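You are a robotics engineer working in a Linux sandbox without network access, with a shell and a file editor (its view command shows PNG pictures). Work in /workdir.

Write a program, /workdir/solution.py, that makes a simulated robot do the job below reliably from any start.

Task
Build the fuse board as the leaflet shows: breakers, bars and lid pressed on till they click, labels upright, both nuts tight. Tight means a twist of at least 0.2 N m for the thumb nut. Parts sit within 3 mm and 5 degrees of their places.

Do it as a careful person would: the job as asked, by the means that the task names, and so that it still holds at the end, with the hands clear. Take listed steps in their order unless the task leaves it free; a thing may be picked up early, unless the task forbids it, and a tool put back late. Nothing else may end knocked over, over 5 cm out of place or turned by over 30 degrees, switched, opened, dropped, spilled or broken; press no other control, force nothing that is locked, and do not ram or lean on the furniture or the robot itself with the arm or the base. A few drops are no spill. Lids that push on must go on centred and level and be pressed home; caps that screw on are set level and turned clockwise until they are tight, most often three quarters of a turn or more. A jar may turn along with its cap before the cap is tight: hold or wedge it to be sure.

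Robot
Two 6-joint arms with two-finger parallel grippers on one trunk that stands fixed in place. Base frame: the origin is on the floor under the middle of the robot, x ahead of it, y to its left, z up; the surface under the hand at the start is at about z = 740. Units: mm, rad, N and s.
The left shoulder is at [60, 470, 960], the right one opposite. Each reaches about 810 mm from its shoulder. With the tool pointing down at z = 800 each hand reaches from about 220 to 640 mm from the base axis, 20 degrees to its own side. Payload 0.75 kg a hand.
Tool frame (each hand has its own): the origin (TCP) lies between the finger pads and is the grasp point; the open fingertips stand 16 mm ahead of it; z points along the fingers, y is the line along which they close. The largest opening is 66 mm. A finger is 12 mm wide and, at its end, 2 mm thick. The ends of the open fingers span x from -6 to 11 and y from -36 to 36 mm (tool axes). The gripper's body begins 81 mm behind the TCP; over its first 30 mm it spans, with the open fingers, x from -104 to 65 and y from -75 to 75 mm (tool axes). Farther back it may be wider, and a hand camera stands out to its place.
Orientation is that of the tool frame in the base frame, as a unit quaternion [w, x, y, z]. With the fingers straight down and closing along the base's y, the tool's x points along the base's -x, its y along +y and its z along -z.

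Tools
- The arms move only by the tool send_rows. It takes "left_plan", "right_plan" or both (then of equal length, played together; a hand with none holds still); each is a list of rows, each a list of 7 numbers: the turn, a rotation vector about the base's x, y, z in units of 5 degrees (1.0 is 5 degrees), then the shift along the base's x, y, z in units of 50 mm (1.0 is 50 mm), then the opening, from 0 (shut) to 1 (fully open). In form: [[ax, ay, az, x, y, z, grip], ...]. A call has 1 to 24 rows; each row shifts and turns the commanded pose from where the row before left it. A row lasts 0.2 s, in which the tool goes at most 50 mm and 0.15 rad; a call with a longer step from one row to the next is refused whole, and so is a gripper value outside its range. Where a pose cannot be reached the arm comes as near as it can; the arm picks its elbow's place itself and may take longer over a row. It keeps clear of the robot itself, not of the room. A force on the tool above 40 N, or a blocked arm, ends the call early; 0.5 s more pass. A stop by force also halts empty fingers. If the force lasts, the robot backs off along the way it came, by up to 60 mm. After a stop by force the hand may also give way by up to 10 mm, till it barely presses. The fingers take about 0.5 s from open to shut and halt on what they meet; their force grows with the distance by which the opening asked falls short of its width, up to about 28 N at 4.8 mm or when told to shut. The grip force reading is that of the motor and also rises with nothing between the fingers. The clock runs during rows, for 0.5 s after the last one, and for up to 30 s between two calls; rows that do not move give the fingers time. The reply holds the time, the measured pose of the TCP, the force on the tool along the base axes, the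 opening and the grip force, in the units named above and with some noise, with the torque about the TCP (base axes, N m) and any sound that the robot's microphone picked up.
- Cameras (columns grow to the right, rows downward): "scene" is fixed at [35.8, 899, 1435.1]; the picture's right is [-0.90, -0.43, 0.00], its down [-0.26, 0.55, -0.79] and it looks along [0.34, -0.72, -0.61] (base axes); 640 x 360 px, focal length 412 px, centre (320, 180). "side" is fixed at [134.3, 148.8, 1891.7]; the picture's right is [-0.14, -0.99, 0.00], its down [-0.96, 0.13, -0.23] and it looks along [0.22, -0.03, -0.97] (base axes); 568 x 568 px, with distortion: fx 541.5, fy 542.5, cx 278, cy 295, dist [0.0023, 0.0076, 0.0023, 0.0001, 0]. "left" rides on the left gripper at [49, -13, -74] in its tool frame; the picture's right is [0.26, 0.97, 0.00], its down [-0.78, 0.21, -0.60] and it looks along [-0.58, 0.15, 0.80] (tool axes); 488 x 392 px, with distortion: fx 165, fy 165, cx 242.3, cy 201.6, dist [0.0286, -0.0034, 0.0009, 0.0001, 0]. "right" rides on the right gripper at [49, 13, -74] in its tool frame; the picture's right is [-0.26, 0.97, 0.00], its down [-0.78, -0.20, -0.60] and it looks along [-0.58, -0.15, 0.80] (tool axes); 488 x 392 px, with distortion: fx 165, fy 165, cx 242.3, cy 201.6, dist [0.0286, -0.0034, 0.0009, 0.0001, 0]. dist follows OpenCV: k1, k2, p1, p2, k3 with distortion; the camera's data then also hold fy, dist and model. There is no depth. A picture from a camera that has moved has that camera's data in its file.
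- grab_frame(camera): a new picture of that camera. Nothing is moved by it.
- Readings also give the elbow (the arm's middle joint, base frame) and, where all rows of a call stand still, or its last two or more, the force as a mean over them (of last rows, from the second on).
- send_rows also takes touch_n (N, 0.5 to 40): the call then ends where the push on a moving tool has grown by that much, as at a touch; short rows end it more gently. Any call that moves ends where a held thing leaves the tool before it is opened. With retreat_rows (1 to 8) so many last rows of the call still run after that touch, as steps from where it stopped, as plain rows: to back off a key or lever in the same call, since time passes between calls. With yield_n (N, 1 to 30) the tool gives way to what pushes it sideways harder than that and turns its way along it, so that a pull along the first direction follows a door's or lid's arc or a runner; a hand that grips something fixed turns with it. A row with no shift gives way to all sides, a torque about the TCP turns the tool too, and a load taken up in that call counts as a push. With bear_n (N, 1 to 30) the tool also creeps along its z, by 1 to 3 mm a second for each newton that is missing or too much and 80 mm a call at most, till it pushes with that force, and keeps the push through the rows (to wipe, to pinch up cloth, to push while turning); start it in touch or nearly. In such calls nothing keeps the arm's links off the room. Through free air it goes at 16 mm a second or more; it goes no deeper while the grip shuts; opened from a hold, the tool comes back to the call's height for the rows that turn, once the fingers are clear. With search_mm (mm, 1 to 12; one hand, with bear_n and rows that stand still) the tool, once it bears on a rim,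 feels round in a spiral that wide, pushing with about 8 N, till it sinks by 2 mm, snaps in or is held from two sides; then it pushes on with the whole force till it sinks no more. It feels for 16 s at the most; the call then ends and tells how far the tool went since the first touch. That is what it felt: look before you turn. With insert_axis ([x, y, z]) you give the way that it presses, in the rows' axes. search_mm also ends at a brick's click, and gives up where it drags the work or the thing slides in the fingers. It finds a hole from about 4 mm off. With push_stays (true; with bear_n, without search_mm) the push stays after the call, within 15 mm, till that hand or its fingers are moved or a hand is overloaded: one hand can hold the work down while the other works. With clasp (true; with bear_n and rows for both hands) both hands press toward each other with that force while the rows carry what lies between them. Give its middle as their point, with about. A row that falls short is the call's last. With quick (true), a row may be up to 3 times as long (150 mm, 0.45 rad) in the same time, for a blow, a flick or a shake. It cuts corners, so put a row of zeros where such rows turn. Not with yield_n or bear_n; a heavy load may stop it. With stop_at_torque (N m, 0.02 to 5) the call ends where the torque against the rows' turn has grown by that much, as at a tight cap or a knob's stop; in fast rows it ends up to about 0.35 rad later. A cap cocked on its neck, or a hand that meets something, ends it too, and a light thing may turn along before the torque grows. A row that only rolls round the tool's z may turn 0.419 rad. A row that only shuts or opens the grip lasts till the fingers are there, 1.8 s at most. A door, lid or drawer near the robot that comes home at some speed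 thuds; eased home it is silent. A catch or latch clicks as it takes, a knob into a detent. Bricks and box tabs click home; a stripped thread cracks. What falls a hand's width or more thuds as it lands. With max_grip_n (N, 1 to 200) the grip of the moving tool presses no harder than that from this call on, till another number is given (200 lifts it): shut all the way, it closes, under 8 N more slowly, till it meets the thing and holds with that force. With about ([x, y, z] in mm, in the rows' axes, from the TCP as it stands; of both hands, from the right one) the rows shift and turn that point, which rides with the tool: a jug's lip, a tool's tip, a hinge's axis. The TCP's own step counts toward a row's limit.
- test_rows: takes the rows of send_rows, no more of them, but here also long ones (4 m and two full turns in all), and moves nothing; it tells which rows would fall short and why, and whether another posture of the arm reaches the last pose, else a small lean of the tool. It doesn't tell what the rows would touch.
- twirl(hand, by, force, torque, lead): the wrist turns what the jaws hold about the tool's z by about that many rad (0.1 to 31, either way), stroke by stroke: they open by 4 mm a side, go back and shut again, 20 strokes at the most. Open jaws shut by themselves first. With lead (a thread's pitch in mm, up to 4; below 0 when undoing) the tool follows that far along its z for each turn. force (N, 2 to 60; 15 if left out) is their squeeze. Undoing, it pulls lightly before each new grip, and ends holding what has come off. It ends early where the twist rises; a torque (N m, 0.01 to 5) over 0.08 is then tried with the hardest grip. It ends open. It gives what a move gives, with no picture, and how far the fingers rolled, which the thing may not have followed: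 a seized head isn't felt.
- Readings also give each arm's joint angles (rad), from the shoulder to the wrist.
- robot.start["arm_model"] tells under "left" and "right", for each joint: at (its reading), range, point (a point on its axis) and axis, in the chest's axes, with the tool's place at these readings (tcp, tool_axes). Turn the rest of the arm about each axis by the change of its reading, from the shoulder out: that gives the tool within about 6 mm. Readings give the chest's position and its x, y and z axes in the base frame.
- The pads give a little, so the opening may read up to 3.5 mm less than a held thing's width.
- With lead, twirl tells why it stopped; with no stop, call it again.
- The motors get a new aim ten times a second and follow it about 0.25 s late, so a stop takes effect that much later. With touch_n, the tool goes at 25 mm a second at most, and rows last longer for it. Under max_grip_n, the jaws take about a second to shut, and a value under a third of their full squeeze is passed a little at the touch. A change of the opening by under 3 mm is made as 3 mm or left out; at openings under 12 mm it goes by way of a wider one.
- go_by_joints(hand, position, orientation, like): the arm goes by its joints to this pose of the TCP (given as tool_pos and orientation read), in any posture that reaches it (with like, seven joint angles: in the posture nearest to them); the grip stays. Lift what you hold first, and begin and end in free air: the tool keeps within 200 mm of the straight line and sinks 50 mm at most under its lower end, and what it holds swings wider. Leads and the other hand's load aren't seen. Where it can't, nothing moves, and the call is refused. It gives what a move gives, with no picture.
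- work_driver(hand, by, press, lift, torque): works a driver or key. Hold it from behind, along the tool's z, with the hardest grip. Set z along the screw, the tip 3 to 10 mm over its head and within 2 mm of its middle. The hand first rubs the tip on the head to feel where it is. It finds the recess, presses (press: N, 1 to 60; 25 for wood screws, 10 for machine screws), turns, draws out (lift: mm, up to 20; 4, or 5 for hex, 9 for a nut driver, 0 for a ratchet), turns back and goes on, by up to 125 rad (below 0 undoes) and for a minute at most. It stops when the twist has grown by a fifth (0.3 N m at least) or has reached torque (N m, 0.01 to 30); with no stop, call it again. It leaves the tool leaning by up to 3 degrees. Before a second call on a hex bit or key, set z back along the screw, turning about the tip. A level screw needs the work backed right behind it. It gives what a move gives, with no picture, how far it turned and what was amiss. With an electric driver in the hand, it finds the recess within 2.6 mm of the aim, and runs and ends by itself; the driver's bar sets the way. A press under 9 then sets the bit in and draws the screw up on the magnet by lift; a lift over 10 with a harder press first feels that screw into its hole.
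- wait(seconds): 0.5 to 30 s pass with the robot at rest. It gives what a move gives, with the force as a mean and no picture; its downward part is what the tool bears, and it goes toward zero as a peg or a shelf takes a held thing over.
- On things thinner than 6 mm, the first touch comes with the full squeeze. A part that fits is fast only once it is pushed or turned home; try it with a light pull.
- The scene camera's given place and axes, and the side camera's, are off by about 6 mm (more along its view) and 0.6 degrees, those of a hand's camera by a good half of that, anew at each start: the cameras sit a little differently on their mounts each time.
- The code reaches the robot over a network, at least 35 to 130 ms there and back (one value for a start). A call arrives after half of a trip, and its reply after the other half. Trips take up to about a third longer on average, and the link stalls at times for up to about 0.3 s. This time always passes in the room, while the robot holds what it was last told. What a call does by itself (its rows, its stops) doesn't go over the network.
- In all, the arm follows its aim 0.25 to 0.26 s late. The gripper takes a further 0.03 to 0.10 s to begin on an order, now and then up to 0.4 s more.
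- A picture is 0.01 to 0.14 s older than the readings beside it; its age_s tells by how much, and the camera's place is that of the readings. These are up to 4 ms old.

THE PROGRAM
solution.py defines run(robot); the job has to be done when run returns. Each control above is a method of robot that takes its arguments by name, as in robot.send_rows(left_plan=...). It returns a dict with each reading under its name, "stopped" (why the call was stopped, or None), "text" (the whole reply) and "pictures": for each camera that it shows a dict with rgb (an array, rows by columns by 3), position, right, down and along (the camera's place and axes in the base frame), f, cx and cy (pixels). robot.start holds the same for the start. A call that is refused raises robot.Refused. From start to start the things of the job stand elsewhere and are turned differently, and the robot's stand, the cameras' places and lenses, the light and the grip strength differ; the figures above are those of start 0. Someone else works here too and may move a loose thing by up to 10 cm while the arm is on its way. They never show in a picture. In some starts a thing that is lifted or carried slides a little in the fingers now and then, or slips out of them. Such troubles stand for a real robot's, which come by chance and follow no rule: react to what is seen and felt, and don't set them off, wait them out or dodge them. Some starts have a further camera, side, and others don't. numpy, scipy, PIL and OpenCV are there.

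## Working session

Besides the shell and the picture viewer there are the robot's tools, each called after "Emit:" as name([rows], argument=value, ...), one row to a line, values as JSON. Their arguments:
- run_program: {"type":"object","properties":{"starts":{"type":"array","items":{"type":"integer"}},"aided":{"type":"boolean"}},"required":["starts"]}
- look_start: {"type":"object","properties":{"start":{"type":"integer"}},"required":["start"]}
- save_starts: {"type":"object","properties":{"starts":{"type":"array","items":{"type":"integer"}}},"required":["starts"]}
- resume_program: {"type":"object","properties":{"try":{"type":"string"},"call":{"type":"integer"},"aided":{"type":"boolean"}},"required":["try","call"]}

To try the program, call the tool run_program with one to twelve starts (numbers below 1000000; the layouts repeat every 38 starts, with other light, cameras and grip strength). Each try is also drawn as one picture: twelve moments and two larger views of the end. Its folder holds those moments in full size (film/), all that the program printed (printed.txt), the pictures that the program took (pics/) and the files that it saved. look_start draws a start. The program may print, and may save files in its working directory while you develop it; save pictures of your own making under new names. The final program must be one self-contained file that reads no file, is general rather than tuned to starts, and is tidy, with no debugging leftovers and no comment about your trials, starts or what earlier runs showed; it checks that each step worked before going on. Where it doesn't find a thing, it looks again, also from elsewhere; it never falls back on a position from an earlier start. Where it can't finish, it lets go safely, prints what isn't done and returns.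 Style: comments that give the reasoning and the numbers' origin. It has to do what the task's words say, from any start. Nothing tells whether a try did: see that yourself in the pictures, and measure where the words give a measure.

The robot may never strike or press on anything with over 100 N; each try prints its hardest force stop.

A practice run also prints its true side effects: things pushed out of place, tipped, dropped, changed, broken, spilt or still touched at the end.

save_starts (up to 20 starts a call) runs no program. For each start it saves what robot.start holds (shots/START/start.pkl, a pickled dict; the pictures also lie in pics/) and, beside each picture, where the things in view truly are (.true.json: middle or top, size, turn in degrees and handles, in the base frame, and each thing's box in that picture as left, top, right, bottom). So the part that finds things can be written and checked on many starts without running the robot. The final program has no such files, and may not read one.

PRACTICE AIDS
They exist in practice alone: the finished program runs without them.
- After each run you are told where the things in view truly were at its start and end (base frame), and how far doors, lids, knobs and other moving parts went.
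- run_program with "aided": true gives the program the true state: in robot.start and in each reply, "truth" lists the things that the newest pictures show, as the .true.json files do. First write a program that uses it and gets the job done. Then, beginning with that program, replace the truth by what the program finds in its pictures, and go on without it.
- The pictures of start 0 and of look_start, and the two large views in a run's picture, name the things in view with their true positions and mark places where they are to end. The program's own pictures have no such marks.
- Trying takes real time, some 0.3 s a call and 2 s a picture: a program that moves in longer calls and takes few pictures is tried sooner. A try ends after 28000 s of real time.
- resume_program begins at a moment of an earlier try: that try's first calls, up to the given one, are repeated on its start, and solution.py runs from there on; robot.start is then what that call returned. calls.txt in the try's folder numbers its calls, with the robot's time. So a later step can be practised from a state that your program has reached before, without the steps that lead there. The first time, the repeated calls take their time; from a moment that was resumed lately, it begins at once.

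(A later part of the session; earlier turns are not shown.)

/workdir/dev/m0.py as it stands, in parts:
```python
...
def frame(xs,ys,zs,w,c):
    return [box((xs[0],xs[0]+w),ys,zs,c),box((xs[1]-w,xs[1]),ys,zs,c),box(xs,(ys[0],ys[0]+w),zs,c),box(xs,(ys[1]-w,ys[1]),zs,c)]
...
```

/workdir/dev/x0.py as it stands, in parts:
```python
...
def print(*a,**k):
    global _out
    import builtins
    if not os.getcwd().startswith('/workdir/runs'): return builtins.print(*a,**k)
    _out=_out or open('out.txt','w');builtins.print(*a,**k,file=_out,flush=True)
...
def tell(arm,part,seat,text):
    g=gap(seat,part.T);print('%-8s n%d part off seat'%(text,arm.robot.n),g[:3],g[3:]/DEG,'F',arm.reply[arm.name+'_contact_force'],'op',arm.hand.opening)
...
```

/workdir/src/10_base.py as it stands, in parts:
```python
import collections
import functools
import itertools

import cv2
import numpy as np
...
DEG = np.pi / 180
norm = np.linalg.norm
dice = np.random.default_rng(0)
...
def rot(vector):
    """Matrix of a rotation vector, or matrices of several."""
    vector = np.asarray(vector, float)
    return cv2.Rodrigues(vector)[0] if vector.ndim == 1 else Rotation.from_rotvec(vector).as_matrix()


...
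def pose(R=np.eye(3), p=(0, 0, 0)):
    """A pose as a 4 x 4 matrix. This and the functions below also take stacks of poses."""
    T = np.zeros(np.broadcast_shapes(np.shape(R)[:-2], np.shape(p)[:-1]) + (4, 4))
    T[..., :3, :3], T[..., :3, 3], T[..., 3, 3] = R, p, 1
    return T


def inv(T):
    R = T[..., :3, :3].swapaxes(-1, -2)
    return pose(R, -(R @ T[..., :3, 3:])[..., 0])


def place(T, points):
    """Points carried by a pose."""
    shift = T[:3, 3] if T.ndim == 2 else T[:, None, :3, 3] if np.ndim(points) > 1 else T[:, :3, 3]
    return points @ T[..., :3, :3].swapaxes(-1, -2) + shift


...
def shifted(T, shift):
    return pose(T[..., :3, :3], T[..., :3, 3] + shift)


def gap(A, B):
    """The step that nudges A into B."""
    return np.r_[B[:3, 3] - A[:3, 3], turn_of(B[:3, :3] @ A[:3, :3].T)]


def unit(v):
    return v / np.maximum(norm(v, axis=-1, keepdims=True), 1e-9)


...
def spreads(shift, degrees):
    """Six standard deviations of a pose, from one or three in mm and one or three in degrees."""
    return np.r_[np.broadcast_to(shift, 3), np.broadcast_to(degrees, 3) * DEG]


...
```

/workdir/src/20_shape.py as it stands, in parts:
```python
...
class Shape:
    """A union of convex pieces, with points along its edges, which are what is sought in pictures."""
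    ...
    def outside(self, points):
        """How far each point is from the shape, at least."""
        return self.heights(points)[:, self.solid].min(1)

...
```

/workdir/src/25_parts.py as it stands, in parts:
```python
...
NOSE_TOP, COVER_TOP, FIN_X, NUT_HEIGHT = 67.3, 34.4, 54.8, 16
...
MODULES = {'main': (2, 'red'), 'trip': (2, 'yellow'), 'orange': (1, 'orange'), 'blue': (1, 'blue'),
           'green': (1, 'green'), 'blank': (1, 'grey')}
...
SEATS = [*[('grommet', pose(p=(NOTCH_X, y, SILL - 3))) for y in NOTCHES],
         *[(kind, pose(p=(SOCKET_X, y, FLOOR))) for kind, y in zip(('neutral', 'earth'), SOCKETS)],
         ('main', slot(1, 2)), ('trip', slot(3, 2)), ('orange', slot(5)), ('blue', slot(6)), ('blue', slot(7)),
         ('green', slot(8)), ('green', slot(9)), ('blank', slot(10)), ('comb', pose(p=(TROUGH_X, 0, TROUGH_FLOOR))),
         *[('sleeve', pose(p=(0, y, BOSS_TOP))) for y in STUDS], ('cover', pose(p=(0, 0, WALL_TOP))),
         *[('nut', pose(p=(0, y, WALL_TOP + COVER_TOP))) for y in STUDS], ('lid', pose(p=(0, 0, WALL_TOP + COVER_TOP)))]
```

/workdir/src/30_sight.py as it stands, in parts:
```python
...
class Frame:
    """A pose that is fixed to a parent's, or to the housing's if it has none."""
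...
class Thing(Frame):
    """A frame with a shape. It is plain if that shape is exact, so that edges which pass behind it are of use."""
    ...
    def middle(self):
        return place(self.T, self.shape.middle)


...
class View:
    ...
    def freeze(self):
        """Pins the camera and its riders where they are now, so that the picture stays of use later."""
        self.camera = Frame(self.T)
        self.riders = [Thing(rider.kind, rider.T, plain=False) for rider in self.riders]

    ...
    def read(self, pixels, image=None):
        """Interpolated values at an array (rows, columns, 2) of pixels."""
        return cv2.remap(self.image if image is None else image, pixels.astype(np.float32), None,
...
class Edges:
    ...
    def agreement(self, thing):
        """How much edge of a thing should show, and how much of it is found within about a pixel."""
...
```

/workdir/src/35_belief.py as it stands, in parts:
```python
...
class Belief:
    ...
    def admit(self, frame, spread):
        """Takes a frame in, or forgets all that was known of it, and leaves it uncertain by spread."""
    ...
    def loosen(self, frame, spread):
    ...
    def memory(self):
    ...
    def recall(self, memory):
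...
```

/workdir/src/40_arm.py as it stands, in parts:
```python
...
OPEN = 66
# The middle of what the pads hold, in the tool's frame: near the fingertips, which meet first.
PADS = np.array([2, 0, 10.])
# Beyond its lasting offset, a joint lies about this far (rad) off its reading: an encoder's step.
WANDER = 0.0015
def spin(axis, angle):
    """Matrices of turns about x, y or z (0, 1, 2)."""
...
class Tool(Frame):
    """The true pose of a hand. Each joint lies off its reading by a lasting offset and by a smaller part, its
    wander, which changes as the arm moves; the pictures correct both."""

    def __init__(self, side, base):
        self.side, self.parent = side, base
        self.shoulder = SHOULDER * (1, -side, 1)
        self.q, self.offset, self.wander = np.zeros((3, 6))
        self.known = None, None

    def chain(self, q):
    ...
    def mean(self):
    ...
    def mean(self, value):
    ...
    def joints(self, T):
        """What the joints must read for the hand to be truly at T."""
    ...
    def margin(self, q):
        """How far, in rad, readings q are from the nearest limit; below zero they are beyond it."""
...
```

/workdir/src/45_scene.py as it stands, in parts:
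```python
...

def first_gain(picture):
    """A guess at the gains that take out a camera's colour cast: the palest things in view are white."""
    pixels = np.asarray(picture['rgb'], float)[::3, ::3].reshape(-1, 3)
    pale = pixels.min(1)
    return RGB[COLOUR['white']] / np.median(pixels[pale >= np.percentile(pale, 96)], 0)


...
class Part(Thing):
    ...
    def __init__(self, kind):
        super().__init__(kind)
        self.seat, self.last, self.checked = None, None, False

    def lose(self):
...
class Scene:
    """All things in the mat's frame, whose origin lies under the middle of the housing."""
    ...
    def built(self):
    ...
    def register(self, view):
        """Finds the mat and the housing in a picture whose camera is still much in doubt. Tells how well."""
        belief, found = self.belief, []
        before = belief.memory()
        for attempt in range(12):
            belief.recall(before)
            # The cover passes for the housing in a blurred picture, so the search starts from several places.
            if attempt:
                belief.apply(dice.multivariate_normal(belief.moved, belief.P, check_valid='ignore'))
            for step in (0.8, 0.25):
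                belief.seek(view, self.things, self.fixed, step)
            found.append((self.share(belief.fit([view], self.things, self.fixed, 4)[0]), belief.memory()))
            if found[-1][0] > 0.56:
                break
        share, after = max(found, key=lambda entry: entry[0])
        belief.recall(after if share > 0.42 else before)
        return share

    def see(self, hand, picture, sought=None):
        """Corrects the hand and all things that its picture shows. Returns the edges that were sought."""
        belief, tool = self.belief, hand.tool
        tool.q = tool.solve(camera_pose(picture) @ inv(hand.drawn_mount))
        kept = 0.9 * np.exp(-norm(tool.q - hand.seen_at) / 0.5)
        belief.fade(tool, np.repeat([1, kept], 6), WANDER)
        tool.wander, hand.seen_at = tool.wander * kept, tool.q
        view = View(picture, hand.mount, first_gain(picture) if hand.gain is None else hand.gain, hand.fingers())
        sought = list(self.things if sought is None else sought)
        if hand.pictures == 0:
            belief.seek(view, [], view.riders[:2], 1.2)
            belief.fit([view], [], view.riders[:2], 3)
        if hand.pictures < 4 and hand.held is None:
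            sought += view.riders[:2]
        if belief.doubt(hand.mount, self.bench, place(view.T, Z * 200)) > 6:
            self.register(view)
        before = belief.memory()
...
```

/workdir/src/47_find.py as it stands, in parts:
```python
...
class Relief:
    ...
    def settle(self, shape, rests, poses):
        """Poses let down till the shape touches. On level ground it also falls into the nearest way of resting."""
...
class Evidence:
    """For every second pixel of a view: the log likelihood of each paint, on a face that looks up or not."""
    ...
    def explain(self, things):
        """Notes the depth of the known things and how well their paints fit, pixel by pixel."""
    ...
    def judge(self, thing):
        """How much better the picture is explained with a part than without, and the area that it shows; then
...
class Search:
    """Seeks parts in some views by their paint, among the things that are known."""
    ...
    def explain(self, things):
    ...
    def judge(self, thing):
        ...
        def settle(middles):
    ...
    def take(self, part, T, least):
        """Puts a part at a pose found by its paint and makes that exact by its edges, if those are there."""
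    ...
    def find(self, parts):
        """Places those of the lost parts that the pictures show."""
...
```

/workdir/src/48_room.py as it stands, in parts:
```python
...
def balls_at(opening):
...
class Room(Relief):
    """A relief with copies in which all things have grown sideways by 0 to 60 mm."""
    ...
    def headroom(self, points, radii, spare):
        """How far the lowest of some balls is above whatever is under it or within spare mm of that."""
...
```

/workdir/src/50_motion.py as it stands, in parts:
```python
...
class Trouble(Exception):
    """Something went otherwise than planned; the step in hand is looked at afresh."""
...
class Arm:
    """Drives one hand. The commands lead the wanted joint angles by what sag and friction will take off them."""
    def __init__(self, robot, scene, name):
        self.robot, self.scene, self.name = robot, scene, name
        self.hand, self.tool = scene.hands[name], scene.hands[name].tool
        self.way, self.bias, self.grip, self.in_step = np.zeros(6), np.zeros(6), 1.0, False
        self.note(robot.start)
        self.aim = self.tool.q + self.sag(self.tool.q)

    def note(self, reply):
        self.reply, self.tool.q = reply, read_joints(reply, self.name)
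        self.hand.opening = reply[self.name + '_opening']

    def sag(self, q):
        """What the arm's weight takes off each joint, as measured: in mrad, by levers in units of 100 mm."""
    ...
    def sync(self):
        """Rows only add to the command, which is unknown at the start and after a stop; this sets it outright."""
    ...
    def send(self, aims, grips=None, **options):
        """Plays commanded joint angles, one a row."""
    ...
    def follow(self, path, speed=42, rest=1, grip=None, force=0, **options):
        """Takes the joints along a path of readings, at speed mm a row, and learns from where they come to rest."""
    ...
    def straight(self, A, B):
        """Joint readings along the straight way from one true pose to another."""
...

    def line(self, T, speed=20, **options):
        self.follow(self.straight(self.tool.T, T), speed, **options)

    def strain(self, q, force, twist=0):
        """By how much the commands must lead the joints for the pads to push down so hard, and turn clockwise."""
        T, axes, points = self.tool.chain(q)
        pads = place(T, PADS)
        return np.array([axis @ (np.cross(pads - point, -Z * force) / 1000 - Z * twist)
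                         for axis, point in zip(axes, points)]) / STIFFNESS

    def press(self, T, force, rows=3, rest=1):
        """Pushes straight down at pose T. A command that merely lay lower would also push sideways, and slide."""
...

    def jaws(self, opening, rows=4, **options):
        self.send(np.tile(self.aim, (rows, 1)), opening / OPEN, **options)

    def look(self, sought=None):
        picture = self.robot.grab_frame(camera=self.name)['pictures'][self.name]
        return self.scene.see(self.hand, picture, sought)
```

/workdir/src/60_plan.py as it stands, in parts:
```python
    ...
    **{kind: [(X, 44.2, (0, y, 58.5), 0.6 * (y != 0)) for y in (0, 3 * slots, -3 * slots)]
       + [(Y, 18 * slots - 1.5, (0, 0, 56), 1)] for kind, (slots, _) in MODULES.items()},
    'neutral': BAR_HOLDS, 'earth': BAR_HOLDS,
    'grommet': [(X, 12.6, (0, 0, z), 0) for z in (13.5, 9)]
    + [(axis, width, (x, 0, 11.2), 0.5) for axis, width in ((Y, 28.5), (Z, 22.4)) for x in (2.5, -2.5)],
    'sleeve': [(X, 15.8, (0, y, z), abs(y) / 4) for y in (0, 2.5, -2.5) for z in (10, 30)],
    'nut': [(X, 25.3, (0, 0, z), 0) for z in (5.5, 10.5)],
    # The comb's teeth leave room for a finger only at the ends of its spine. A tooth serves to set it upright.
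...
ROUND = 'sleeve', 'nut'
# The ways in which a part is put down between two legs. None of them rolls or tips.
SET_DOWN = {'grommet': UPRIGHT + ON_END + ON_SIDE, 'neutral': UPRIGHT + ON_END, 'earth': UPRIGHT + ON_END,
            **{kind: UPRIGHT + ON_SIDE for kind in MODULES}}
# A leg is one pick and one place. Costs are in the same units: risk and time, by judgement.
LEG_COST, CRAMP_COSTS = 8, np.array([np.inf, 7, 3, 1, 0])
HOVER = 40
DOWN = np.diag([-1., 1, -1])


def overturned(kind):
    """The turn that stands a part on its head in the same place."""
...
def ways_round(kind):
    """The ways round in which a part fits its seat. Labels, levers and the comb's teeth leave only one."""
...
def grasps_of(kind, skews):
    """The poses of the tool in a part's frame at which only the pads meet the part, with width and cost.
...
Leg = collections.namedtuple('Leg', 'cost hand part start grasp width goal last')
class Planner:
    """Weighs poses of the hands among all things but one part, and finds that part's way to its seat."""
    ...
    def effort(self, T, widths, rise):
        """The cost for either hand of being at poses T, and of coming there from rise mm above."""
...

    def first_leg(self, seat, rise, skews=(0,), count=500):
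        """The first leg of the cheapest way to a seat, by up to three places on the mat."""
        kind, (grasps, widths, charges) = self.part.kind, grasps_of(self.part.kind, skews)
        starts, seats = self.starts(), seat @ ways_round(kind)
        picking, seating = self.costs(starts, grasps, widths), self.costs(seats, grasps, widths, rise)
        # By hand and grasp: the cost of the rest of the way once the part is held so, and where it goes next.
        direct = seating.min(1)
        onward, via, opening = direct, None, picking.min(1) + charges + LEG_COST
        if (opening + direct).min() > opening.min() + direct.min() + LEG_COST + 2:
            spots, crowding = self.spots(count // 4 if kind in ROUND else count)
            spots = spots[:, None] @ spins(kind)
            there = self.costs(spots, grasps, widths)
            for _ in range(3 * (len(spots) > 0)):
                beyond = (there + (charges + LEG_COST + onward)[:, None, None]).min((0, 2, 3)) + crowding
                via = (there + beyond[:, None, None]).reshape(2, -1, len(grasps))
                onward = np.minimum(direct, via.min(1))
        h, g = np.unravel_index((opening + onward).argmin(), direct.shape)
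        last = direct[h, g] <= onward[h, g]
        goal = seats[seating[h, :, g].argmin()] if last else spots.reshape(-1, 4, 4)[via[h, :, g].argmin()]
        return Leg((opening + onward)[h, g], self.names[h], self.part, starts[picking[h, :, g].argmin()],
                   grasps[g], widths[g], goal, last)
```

```bash
cd /workdir/src && cat > /workdir/dev/ed.py <<'E'
def sub(f,a,b):
    f='/workdir/src/'+f if '/' not in f else f
    s=open(f).read(); assert s.count(a)==1,(f,a,s.count(a)); open(f,'w').write(s.replace(a,b))
def cut(f,a,b,new):
    f='/workdir/src/'+f if '/' not in f else f
    s=open(f).read(); assert s.count(a)==1,(f,a,s.count(a));i=s.index(a);j=len(s) if b is None else s.index(b,i); open(f,'w').write(s[:i]+new+s[j:])
E
PYTHONPATH=/workdir/dev python - <<'E'
from ed import *
sub('60_plan.py',"""       + [(Y, 18 * slots - 1.5, (0, 0, 56), 1)] for kind""","""       + [(Y, 18 * slots - 1.5, (0, 0, 56), 1)]
       + [(Z, 47.3, (x, y, 23.6), 3) for x in (33, -33) for y in (3 * slots, -3 * slots)] for kind""")
sub('60_plan.py',"""for z in (10, 30)],""","""for z in (10, 30)] + [(Z, 39.8, (0, 0, 19.9), 4)],""")
sub('60_plan.py',"""for z in (5.5, 10.5)],""","""for z in (5.5, 10.5)] + [(Z, NUT_HEIGHT, (0, 0, 8), 4)],""")
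sub('60_plan.py',"""# The ways in which a part is put down between two legs. None of them rolls or tips.""","""# The ways in which a part may be put down between two legs, if more than upright.""")
sub('60_plan.py',"""            **{kind: UPRIGHT + ON_SIDE for kind in MODULES}}""","""            'sleeve': UPRIGHT * 3 + ON_SIDE[:1], **{kind: UPRIGHT + ON_SIDE for kind in MODULES}}""")
open('/workdir/src/60_plan.py','a').write('''
    def any_spot(self, grasps, widths, so_far, shunned):
        """The best hand, grasp and spot for putting the part down, away from a point. so_far is by hand and grasp."""
        spots, crowding = self.spots(400)
        crowding += np.maximum(130 - norm(place(spots, self.part.shape.middle) - shunned, axis=1), 0) / 5
        total = self.costs(spots, grasps, widths) + crowding[:, None] + so_far[:, None]
        if not np.isfinite(total).any():
            raise Trouble(f'there is no place to put the {self.part.kind} down')
        h, s, g = np.unravel_index(total.argmin(), total.shape)
        return h, g, spots[s]

    def leg_aside(self, shunned):
        grasps, widths, charges = grasps_of(self.part.kind, SKEWS[-1])
        starts = self.starts()
        picking = self.costs(starts, grasps, widths)
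        h, g, spot = self.any_spot(grasps, widths, picking.min(1) + charges, shunned)
        return Leg(0, self.names[h], self.part, starts[picking[h, :, g].argmin()], grasps[g], widths[g], spot, False)

    def can_pick(self):
        return np.isfinite(self.costs(self.starts(), *grasps_of(self.part.kind, SKEWS[-1])[:2])).any()

    def pointing(self, point, tip, opening, rise, charge):
        """The best hand and pose for having the tool's point tip at a point. charge adds to the attitudes' costs."""
        T = pose(ATTITUDES, point - ATTITUDES @ tip)
        total = self.effort(T, opening - PLAY, rise) + charge
        if not np.isfinite(total).any():
            raise Trouble(f'no hand reaches {np.round(point)}')
        h, k = np.unravel_index(total.argmin(), total.shape)
        return self.names[h], T[k]

    def strokes(self, seat):
        """The hand and the row of poses, clockwise about a nut's seat, that give the longest stroke."""
        grasps, widths, _ = grasps_of('nut', SKEWS[0])
        grasps = grasps[(place(grasps, PADS)[:, 2] > NUT_HEIGHT / 2 + 1) & (grasps[:, 2, 2] < -0.55)]
        # Two laps, so that no stroke is cut in two where the angles begin anew.
        nuts = seat @ pose(spin(2, -np.arange(0, 720, 5) * DEG))
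        costs = self.costs(nuts, grasps, np.full(len(grasps), NUT_OPENING - PLAY))
        best = 0, None, None
        for h, g in np.ndindex(2, len(grasps)):
            q = self.scene.hands[self.names[h]].tool.joints(nuts @ grasps[g])
            smooth = np.r_[True, np.abs(np.diff(q, axis=0)).max(1) < 0.3]
            fine = np.r_[False, (costs[h, :, g] < 9) & smooth, False]
            for first, end in np.flatnonzero(np.diff(fine)).reshape(-1, 2):
                worth = min(end - first, 48) / (4 + costs[h, first:end, g].mean())
                if worth > best[0] and end - first > 5:
                    spare = max(end - first - 48, 0) // 2
                    best = worth, self.names[h], nuts[first + spare:end - spare] @ grasps[g]
        if not best[0]:
            raise Trouble('no hand can turn the nut')
        return best[1:]
''')
sub('60_plan.py',"""HOVER = 40
DOWN = np.diag([-1., 1, -1])
""","""HOVER, NUT_OPENING = 40, 36
# Square grasps are tried first, then those that are askew by these degrees as well.
SKEWS = (0,), (0, 7, -7, 13, -13)
DOWN = np.diag([-1., 1, -1])
ATTITUDES = np.array([rot(spin(2, towards * DEG) @ X * lean * DEG) @ spin(2, yaw * DEG) @ DOWN
                      for lean in range(0, 64, 7) for towards in range(0, 360, 15) for yaw in range(0, 360, 30)])
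""")
sub('60_plan.py','def first_leg(self, seat, rise, skews=(0,), count=500):','def first_leg(self, seat, rise, skews, count=500):')
sub('25_parts.py',"""    'palm':""","""    'clutter': Shape([box(1000, 1500, (0, 90), 'black')], 200),
    'palm':""")
sub('50_motion.py',"""        self.way, self.bias, self.grip, self.in_step = np.zeros(6), np.zeros(6), 1.0, False
""","""        self.way, self.bias, self.grip, self.in_step, self.clicks = np.zeros(6), np.zeros(6), 1.0, False, 0
""")
sub('50_motion.py',"""        self.hand.opening = reply[self.name + '_opening']
""","""        self.hand.opening = reply[self.name + '_opening']
        self.clicks += bool(re.search('heard.*(snap|click)', reply['text']))
""")
sub('10_base.py','import itertools\n','import itertools\nimport re\n')
cut('50_motion.py','    def line(self','    def strain','''    def line(self, *stops, speed=20, **options):
        path = np.vstack([self.straight(A, B) for A, B in zip([self.tool.T, *stops], stops)])
        if self.tool.margin(path[-1]) < -0.12 or np.abs(np.diff(path, axis=0)).max(initial=0) > 1:
            raise Trouble(f'the {self.name} arm can not reach there')
        self.follow(path, speed, **options)

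    def outline(self):
        """Balls round the open hand and what it holds, in the tool's frame."""
        held = self.hand.held
        if held is None:
            return balls_at(OPEN), RADII
        skin = place(held.local, held.shape.skin)
        return np.vstack([balls_at(self.hand.opening), skin]), np.r_[RADII, np.zeros(len(skin), int)]

    def above(self, T, room, least, way=Z):
        """The first pose over T, by least mm or more, with room all round; or the last that the arm reaches."""
        heights = np.arange(0, 160, 5)
        poses, (points, radii) = shifted(T, np.outer(heights, way)), self.outline()
        enough = (room.headroom(place(poses, points), radii, 10) > 5) & (heights >= least)
        beyond = self.tool.margin(self.tool.joints(poses[1:])) < -0.06
        return poses[(enough | np.r_[beyond, True]).argmax()]

    def travel(self, T, sky, opening=None):
        """Goes straight up, across by the joints, and straight down to T. The shoulder lifts it over what is high."""
        if not self.in_step:
            self.line(self.above(self.tool.T, sky, 0))
            self.sync()
        start, (points, radii) = self.tool.T, self.outline()
        ends = np.array([self.above(start, sky, 0), self.above(T, sky, 0)])
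        way, lifts = np.linspace(*self.tool.joints(ends), 25), np.outer(np.arange(0, 0.5, 0.025), np.eye(6)[1])
        poses = self.tool.at(way[:, None] - lifts).reshape(-1, 4, 4)
        needed = lifts[np.minimum(sky.headroom(place(poses, points), radii, 10), 3).reshape(25, -1).argmax(1)]
        needed = (needed - 0.03 * np.abs(np.arange(25) - np.arange(25)[:, None])[..., None]).max(1)
        way[1:-1] -= needed[1:-1]
        self.follow(np.vstack([self.straight(start, ends[0]), way, self.straight(ends[1], T)]),
                    34 if self.hand.held else 44, grip=None if opening is None else opening / OPEN)

''')
sub('50_motion.py','def jaws(self, opening, rows=4, **options):\n        self.send(np.tile(self.aim, (rows, 1)), opening / OPEN, **options)','def jaws(self, opening):\n        self.send(np.tile(self.aim, (2, 1)), min(opening / OPEN, 1))')
sub('50_motion.py','def look(self, sought=None):','def look(self):')
sub('50_motion.py','picture, sought)','picture)')
sub('45_scene.py','def see(self, hand, picture, sought=None):','def see(self, hand, picture):')
sub('45_scene.py','list(self.things if sought is None else sought)','self.things')
sub('45_scene.py','self.seat, self.last, self.checked = None, None, False','self.seat, self.last = None, None')
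E
cat > 70_job.py <<'E'


# ---------------------------------------------------------------- the job

# By kind: the height over its seat at which it is lined up, the height at which it can first catch on a rim,
# the height at which the fingers must have room to let it go, and whether it clicks.
Fit = collections.namedtuple('Fit', 'over entry loose clicks')
FITS = {'grommet': Fit(45, 23, 2, False), 'neutral': Fit(34, 8.8, 3, True), 'earth': Fit(34, 8.8, 3, True),
        'comb': Fit(42, 8.3, 5, False), 'sleeve': Fit(75, 53, 2, False), 'cover': Fit(45, 13, 2, False),
        'nut': Fit(35, 10.6, 7, False), 'lid': Fit(36, 5.1, 2, True),
        **{kind: Fit(85, 33.3, 2, True) for kind in MODULES}}
# A module comes down this far aside, clear of its neighbour and of the comb's trough.
MODULE_ASIDE = np.array([2, -3, 0])
# Breakers click at about 20 N and bars at 25 N; the robot stops by itself at 40 N.
PUSHES = 12, 20, 27, 34
# Twice the twist that the task asks for, since the arm feels it only to some tenths.
TWIST = 0.4
# The places on the mat at which the first pictures are aimed, then those for a further search.
SURVEY = ([('right', x, y) for x, y in ((0, -400), (-200, -400), (-200, -180), (-40, -200))]
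          + [('left', x, y) for x, y in ((-70, 60), (-200, 70), (-200, 330), (0, 330))])
BEAT = np.array([(x, y, 0) for x in (-220, -70, 80) for y in (-400, -250, -90, 70, 230, 390)], float)


def way_out(T):
    """As near to straight up as the open fingers can go without brushing what is between them."""
    return unit(Z - T[:3, 1] * T[2, 1])


class Job:
    def __init__(self, robot):
        self.robot, self.scene = robot, Scene()
        self.belief, self.housing = self.scene.belief, self.scene.housing
        self.arms = {name: Arm(robot, self.scene, name) for name in self.scene.hands}
        self.parked, self.in_hand, self.sky = set(), None, None

    # ------------------------------------------------------------ moving about

    def park(self, arm):
        if arm.name not in self.parked:
            arm.travel(self.scene.base.T @ pose(DOWN, (300, -450 * arm.tool.side, 1030)), self.sky, OPEN)
            self.parked.add(arm.name)

    def use(self, name):
        """An arm to work with, once the other is out of its way."""
        self.park(self.arms['left' if name == 'right' else 'right'])
        self.parked.discard(name)
        return self.arms[name]

    # ------------------------------------------------------------ looking

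    def view_of(self, point, heading, name=None):
        """Takes a hand to 180 mm from a point, with its camera facing about that way. Returns its arm."""
        planner = Planner(self.scene)
        wanted = [other == name if name else other not in self.parked for other in planner.names]
        charge = 3 * ATTITUDES[:, :2, 0] @ (np.cos(heading), np.sin(heading)) - np.c_[wanted] * (20 if name else 2)
        name, T = planner.pointing(point, Z * 180, OPEN, 0, charge)
        arm = self.use(name)
        arm.travel(T, self.sky, OPEN)
        return arm

    def survey(self):
        scene, shots, evidence = self.scene, [], []
        for name, arm in self.arms.items():
            scene.see(arm.hand, self.robot.start['pictures'][name])
            arm.sync()
        self.sky = Room(scene.hazards + [Thing('clutter', np.eye(4))])
        for name, x, y in SURVEY:
            arm = self.view_of(np.array([x, y, 0]), 0, name)
            shots.append((arm.hand, self.robot.grab_frame(camera=arm.name)['pictures'][arm.name]))
            scene.see(*shots[-1])
        # The first pictures are fitted once more with all that the later ones taught about the arms.
        for shot in shots:
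            view = scene.see(*shot).view
            view.freeze()
            evidence.append(Evidence(view))
        for arm in self.arms.values():
            arm.note(arm.reply)
        Search(scene, evidence).find(scene.parts)
        self.seek(scene.parts, np.array([80, -330, 0]), 3, evidence)

    def seek(self, parts, near, views, evidence=()):
        """Looks for lost parts from ever new places, beginning near a point."""
        evidence, near = list(evidence), near * (1, 1, 0)
        places = [near, near, *BEAT[np.argsort(norm(BEAT - near, axis=1))]]
        for k, point in enumerate(places[:views]):
            if all(part.local is not None for part in parts):
                return
            try:
                view = self.view_of(point, 2.4 * k + dice.normal(0, 0.3)).look().view
            except Trouble:
                continue
            view.freeze()
            evidence.append(Evidence(view))
            if len(evidence) > 1:
                Search(self.scene, evidence[-4:], fallen=True).find(parts)

    def look(self, arm):
        """Takes a picture. Loose parts that have gone from their places are sought in it anew."""
        edges = arm.look()
        doubtful = [part for part in self.scene.loose if part is not self.in_hand
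                    and edges.agreement(part)[1] < 0.25 * edges.agreement(part)[0] - 5]
        if doubtful:
            search = Search(self.scene, [Evidence(edges.view)], fallen=True)
            search.explain([thing for thing in self.scene.things if thing not in doubtful])
            gone = [part for part in doubtful if search.judge(part)[0] < 0]
            for part in gone:
                part.lose()
            search.find(gone)
        return edges

    def confirm(self, part, view, guesses):
        """Tells whether a picture shows a part at one of some poses. If not, the part is sought in all of it."""
        search = Search(self.scene, [Evidence(view)], fallen=True)
        part.lose()
        search.explain(self.scene.things)
        if any(search.judge(Thing(part.kind, T))[0] > 0 and search.take(part, T, 0.45) for T in guesses):
            return True
        search.find([part])
        return False

    def check_hold(self, arm, part, doubt):
        """Looks how the part now lies in the fingers, where it may have slid."""
        self.belief.loosen(part, doubt)
        edges = self.look(arm)
        shown, matched = edges.agreement(part)
        if matched < 0.35 * shown:
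            before = self.belief.memory()
            self.belief.loosen(part, spreads((6, 1, 6), (3, 15, 3)))
            self.belief.seek(edges.view, self.scene.things, [part], 0.8)
            shown, again = self.belief.fit([edges.view], self.scene.things, [part])[0].agreement(part)
            if again < max(1.3 * matched, 0.3 * shown):
                self.belief.recall(before)

    def touched(self, arm):
        """A push bends the arm in ways that its readings don't tell."""
        self.belief.loosen(arm.tool, np.repeat([0, 0.003], 6))

    # ------------------------------------------------------------ picking and placing

    def pick(self, leg):
        arm, part = self.use(leg.hand), leg.part
        part.local = leg.start
        T = part.T @ leg.grasp
        arm.travel(arm.above(T, Planner(self.scene, part).room, HOVER, way_out(T)), self.sky, OPEN)
        self.belief.admit(part, spreads(3, 4))
        if not self.confirm(part, self.look(arm).view, [part.T]):
            raise Trouble(f'the {part.kind} is not where it was')
        T, room = part.T @ leg.grasp, Planner(self.scene, part).room
        leeway = room.leeway(T[None], np.array([min(leg.width + PLAY, OPEN)]))[0]
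        # The spare room is shared between the fingers' insides and outsides.
        opening = min(leg.width + PLAY + (0, 2, 4, 7, 10)[leeway], OPEN)
        height = (arm.tool.T - T)[:3, 3] @ way_out(T)
        arm.line(shifted(T, way_out(T) * 0.75 * height), speed=10, grip=opening / OPEN)
        arm.line(T, speed=10)
        if norm(gap(arm.tool.T, T)[:3]) > 2:
            arm.line(T, speed=10)
        blocked = norm(gap(arm.tool.T, T)[:3]) > 4.5
        if not blocked:
            arm.jaws(0)
        # The pads give by up to 3.5 mm.
        if blocked or not -5 < arm.hand.opening - leg.width < 3:
            arm.jaws(opening)
            arm.line(arm.above(arm.tool.T, room, HOVER, way_out(T)))
            raise Trouble(f'the fingers missed the {part.kind}')
        # The jaws bring the part to their middle.
        local = inv(arm.tool.T) @ part.T
        part.local, part.parent = shifted(local, -Y * place(local @ leg.grasp, PADS)[1]), arm.tool
        arm.hand.held = part
        self.belief.admit(part, spreads(1.5, 2.5))
        return arm, room

    def release(self, arm, room, spare):
        part = arm.hand.held
        arm.press(arm.tool.T, 0, rows=2, rest=0)
        T = part.T
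        arm.jaws(arm.hand.opening + spare)
        part.local, part.parent, arm.hand.held = T, self.scene.bench, None
        self.belief.admit(part, spreads(1.5, 3))
        arm.line(arm.above(arm.tool.T, room, HOVER, way_out(arm.tool.T)), speed=16)

    def put(self, arm, spot, room):
        part = arm.hand.held
        arm.travel(arm.above(spot @ inv(part.local), room, 25), self.sky)
        self.check_hold(arm, part, spreads(1.5, 3))
        arm.line(shifted(spot, Z * 15) @ inv(part.local), shifted(spot, -Z * 1.5) @ inv(part.local), speed=9)
        if part.middle[2] - place(spot, part.shape.middle)[2] > 5:
            raise Trouble(f'something is under the {part.kind}')
        self.release(arm, room, PLAY + 4)
        part.local = room.settle(part.shape, SET_DOWN.get(part.kind, UPRIGHT), part.T[None])[0]

    def recover(self):
        """Frees the hands: a part that has fallen counts as lost, one that is still held is put down."""
        for h, arm in enumerate(self.arms.values()):
            for attempt in range(4):
                part = arm.hand.held
                if part is None:
                    break
                with contextlib.suppress(Trouble):
                    arm.jaws(0)
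                    if arm.hand.opening < 4:
                        part.lose()
                        arm.hand.held = None
                        break
                    planner, so_far = Planner(self.scene, part), np.where(np.arange(2) == h, 0, np.inf)[:, None]
                    grasp, width = inv(part.local)[None], np.array([arm.hand.opening])
                    self.put(arm, planner.any_spot(grasp, width, so_far, part.middle)[2], planner.room)

    def make_room(self, part):
        """Moves the nearest loose part that keeps the fingers from this one, or else just the nearest."""
        others = sorted((other for other in self.scene.loose if other is not part),
                        key=lambda other: other.shape.outside(place(inv(other.T), part.middle)[None])[0])[:5]
        freeing = []
        for other in others:
            T, other.local = other.local, None
            freeing += [other] * int(Planner(self.scene, part).can_pick())
            other.local = T
        for other in freeing + others:
            with contextlib.suppress(Trouble):
                leg = Planner(self.scene, other).leg_aside(part.middle)
                break
        else:
            raise Trouble(f'there is no way to bring the {part.kind} to its seat')
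        self.in_hand = leg.part
        try:
            arm, room = self.pick(leg)
            self.put(arm, leg.goal, room)
        finally:
            self.in_hand = part

    # ------------------------------------------------------------ seating

    def push(self, arm, T):
        """Presses down at T, ever harder, till it clicks. Tells whether it did."""
        clicks = arm.clicks
        for force in PUSHES:
            arm.press(shifted(T, Z * (arm.tool.T - T)[2, 3]), force)
            if arm.clicks > clicks:
                break
        self.touched(arm)
        return arm.clicks > clicks

    def insert(self, arm, seat, room):
        """Brings the held part into its seat and lets it go. Tells whether it clicked."""
        part, clicks, pushes = arm.hand.held, arm.clicks, 0
        fit, aside = FITS[part.kind], MODULE_ASIDE * (part.kind in MODULES)

        def at(height, shift=0):
            return shifted(seat.T, Z * height + shift) @ inv(part.local)

        def height():
            return part.middle[2] - place(seat.T, part.shape.middle)[2]

        arm.travel(at(fit.over, 1.5 * aside), self.sky)
        self.check_hold(arm, part, spreads(1.5, 3))
        # The arm is too soft to slide a part about on a rim, so one that catches is lifted and tried again.
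        for attempt in range(12):
            dither = np.r_[dice.normal(0, 0.6, 2), 0] * (attempt > 2)
            arm.line(*[at(fit.over - 6, aside)] * (attempt == 0), at(fit.entry + 8, aside + dither), speed=12)
            self.check_hold(arm, part, spreads(0.7, 1.5))
            arm.line(at(fit.entry + 4, aside + dither), speed=4)
            arm.line(at(fit.entry + 1, aside + dither), at(max(fit.entry - 9, -1), aside + dither), speed=4)
            if fit.entry > 12 and height() < fit.entry - 3:
                arm.line(at(max(fit.entry - 14, 1), dither), at(-1, dither), speed=6)
            if not fit.clicks:
                if height() > 2:
                    arm.press(shifted(at(0), Z * height()), 5)
                if height() < min(fit.entry - 2, fit.loose + 3):
                    break
            elif height() < 10:
                pushes += 1
                if arm.clicks > clicks or self.push(arm, at(0)) or (pushes > 1 and height() < fit.entry - 2):
                    break
            self.touched(arm)
        else:
            raise Trouble(f'the {part.kind} does not go into its seat')
        self.release(arm, room, PLAY + 1)
        return arm.clicks > clicks

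    def thumb(self, part):
        """Presses a part that lies in its seat with the shut fingertips. Returns the arm and whether it clicked."""
        top = (4, 0, NOSE_TOP) if part.kind in MODULES else (0, 0, 2 * part.shape.middle[2])
        planner = Planner(self.scene)
        name, T = planner.pointing(place(part.T, top) + Z * 5, FINGERTIP, 0, 30, 0)
        arm, grasp = self.use(name), inv(part.T) @ shifted(T, -Z * 5)
        arm.travel(arm.above(T, planner.room, 20), self.sky, 0)
        self.look(arm)
        arm.line(shifted(part.T @ grasp, Z * 12), part.T @ grasp, speed=7)
        clicked = self.push(arm, part.T @ grasp)
        arm.press(arm.tool.T, 0, rows=2, rest=0)
        arm.line(arm.above(arm.tool.T, planner.room, HOVER), speed=16)
        self.belief.loosen(part, spreads((0.5, 0.5, 3), 2))
        return arm, clicked

    def misfit(self, part, seat):
        """How far a part is from its seat: across and upward in mm, and in degrees."""
        shift = part.middle - place(seat.T, part.shape.middle)
        if part.kind in ROUND:
            return norm(shift[:2]), shift[2], np.arccos(min(abs(part.T[2, 2]), 1)) / DEG
        return norm(shift[:2]), shift[2], min(norm(gap(T, part.T)[3:]) for T in seat.T @ ways_round(part.kind)) / DEG

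    def lies_in(self, arm, part, seat):
        """Looks whether a part that was let go is over its seat and below the rim."""
        self.confirm(part, self.look(arm).view, [part.T, seat.T])
        if part.local is None:
            raise Trouble(f'the {part.kind} is not to be seen at its seat')
        across, up, turn = self.misfit(part, seat)
        return across < 3 and turn < 8 and up < FITS[part.kind].entry - 1.5

    def screw(self, nut, seat):
        """Turns a nut down in bouts of about two turns, with a look between them, till it is tight."""
        planner, stops, idle = Planner(self.scene, nut), 0, 0
        name, poses = planner.strokes(seat.T)
        arm, poses = self.use(name), inv(seat.T) @ poses
        turns = (len(poses) - 1) * 5 / 360
        arm.travel(arm.above(nut.T @ poses[0], planner.room, 25), self.sky, NUT_OPENING)
        lowest = np.inf
        for bout in range(9):
            self.belief.loosen(nut, spreads((0.3, 0.3, 1.5), 0.5))
            self.look(arm)
            up = self.misfit(nut, seat)[1]
            idle, lowest = idle + 1 if up > lowest - 0.5 else 0, min(lowest, up)
            # It is tight when the twist has stopped it twice down on the cover, or the pads only slip there.
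            if up < 1.5 and (stops > 1 or idle > 2):
                return
            if idle > 2:
                break
            stroke = shifted(seat.T @ poses, Z * max(up, 0))
            if bout:
                arm.line(*shifted(stroke[:0:-3], Z * 25), speed=48)
            arm.line(shifted(stroke[0], Z * 15), stroke[0], speed=12)
            try:
                for k in range(1 if stops else int(np.ceil(2 / turns))):
                    if k:
                        arm.follow(arm.tool.joints(stroke[::-1]), 48, rest=0)
                    arm.jaws(0)
                    if abs(arm.hand.opening - 25) > 3:
                        raise Trouble('the fingers missed the nut')
                    # The thread's pitch is 1 mm.
                    up = max(up - turns, 0)
                    stroke = shifted(seat.T @ poses, Z * up)
                    if not arm.twist(stroke, TWIST):
                        stops += 1
                        break
                    stops = 0
                    arm.jaws(NUT_OPENING)
            finally:
                arm.jaws(NUT_OPENING)
                arm.line(shifted(arm.tool.T, Z * 28), speed=14)
            if not arm.in_step:
                arm.sync()
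            nut.local = shifted(seat.T, Z * up)
        raise Trouble('the nut does not go down')

    def finish(self, arm, part, seat, clicked):
        """Checks a part that was let go at its seat, and does what is left to do. Tells whether it is home."""
        if not self.lies_in(arm, part, seat) and not clicked:
            return False
        if FITS[part.kind].clicks and not clicked:
            arm, clicked = self.thumb(part)
            if not self.lies_in(arm, part, seat) and not clicked:
                return False
        if part.kind == 'nut':
            part.local = shifted(seat.T, Z * self.misfit(part, seat)[1])
            self.screw(part, seat)
        across, up, turn = self.misfit(part, seat)
        if part.kind == 'grommet' and 2 < up < 5:
            # Only its underside has a groove, 3 mm deep. So it stands on its head.
            part.local = part.T @ overturned('grommet')
        return clicked or (not FITS[part.kind].clicks and across < 3 and up < 2 and turn < 5)

    # ------------------------------------------------------------ the steps

    def plan(self, parts, seat):
        fit = FITS[parts[0].kind]
        for skews in SKEWS:
            leg = min((Planner(self.scene, part).first_leg(shifted(seat.T, Z * fit.loose), fit.over, skews)
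                       for part in parts), key=lambda leg: leg.cost)
            if np.isfinite(leg.cost):
                break
        return leg

    def advance(self, kind, seat):
        """Takes a part of this kind one leg further. Tells whether it is then home."""
        parts = [self.in_hand] if self.in_hand else [p for p in self.scene.parts if p.kind == kind and p.seat is None]
        if all(part.local is None for part in parts):
            self.seek(parts[:1], np.zeros(3) if parts[0].last is None else parts[0].last, len(BEAT) + 2)
        parts = [part for part in parts if part.local is not None]
        if not parts:
            raise Trouble(f'no {kind} is to be seen')
        leg = self.plan(parts, seat)
        if not np.isfinite(leg.cost):
            self.make_room(leg.part)
            return False
        self.in_hand = leg.part
        arm, room = self.pick(leg)
        if not leg.last:
            self.put(arm, leg.goal, room)
            return False
        seat = Frame(inv(self.housing.T) @ shifted(leg.goal, -Z * FITS[kind].loose), self.housing)
        return self.finish(arm, leg.part, seat, self.insert(arm, seat, room))

    def mount(self, kind, seat):
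        self.in_hand = None
        for _ in range(14):
            try:
                if self.advance(kind, seat):
                    part = self.in_hand
                    part.local, part.parent, part.seat = inv(self.housing.T) @ part.T, self.housing, seat
                    self.belief.admit(part, spreads(0.5, 0.7))
                    return True
            except Trouble as trouble:
                print(f'{kind}: {trouble}')
                self.recover()
        return False

    def build(self):
        self.survey()
        left = list(SEATS)
        while left and self.mount(left[0][0], Frame(left[0][1], self.housing)):
            left.pop(0)
        for arm in self.arms.values():
            self.park(arm)
        print('Not done: ' + ', '.join(kind for kind, _ in left) if left else 'The fuse board is built.')


def run(robot):
    Job(robot).build()
E
PYTHONPATH=/workdir/dev python - <<'E'
from ed import *
sub('10_base.py','import collections\n','import collections\nimport contextlib\n')
sub('40_arm.py','PADS = np.array([2, 0, 10.])\n','PADS, FINGERTIP = np.array([2, 0, 10.]), np.array([2.6, 0, 15.75])\n')
sub('50_motion.py','    def jaws(','''    def twist(self, poses, torque):
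        """Turns the hand through poses while it presses down a little. Tells whether it got to the end."""
        try:
            self.follow(self.tool.joints(poses), 48, force=3, stop_at_torque=torque)
        except Trouble as trouble:
            if 'torque' not in str(trouble):
                raise
            return False
        self.press(self.tool.T, 0, rows=1, rest=0)
        return True

    def jaws(''')
E
```

```text
(no output)
```

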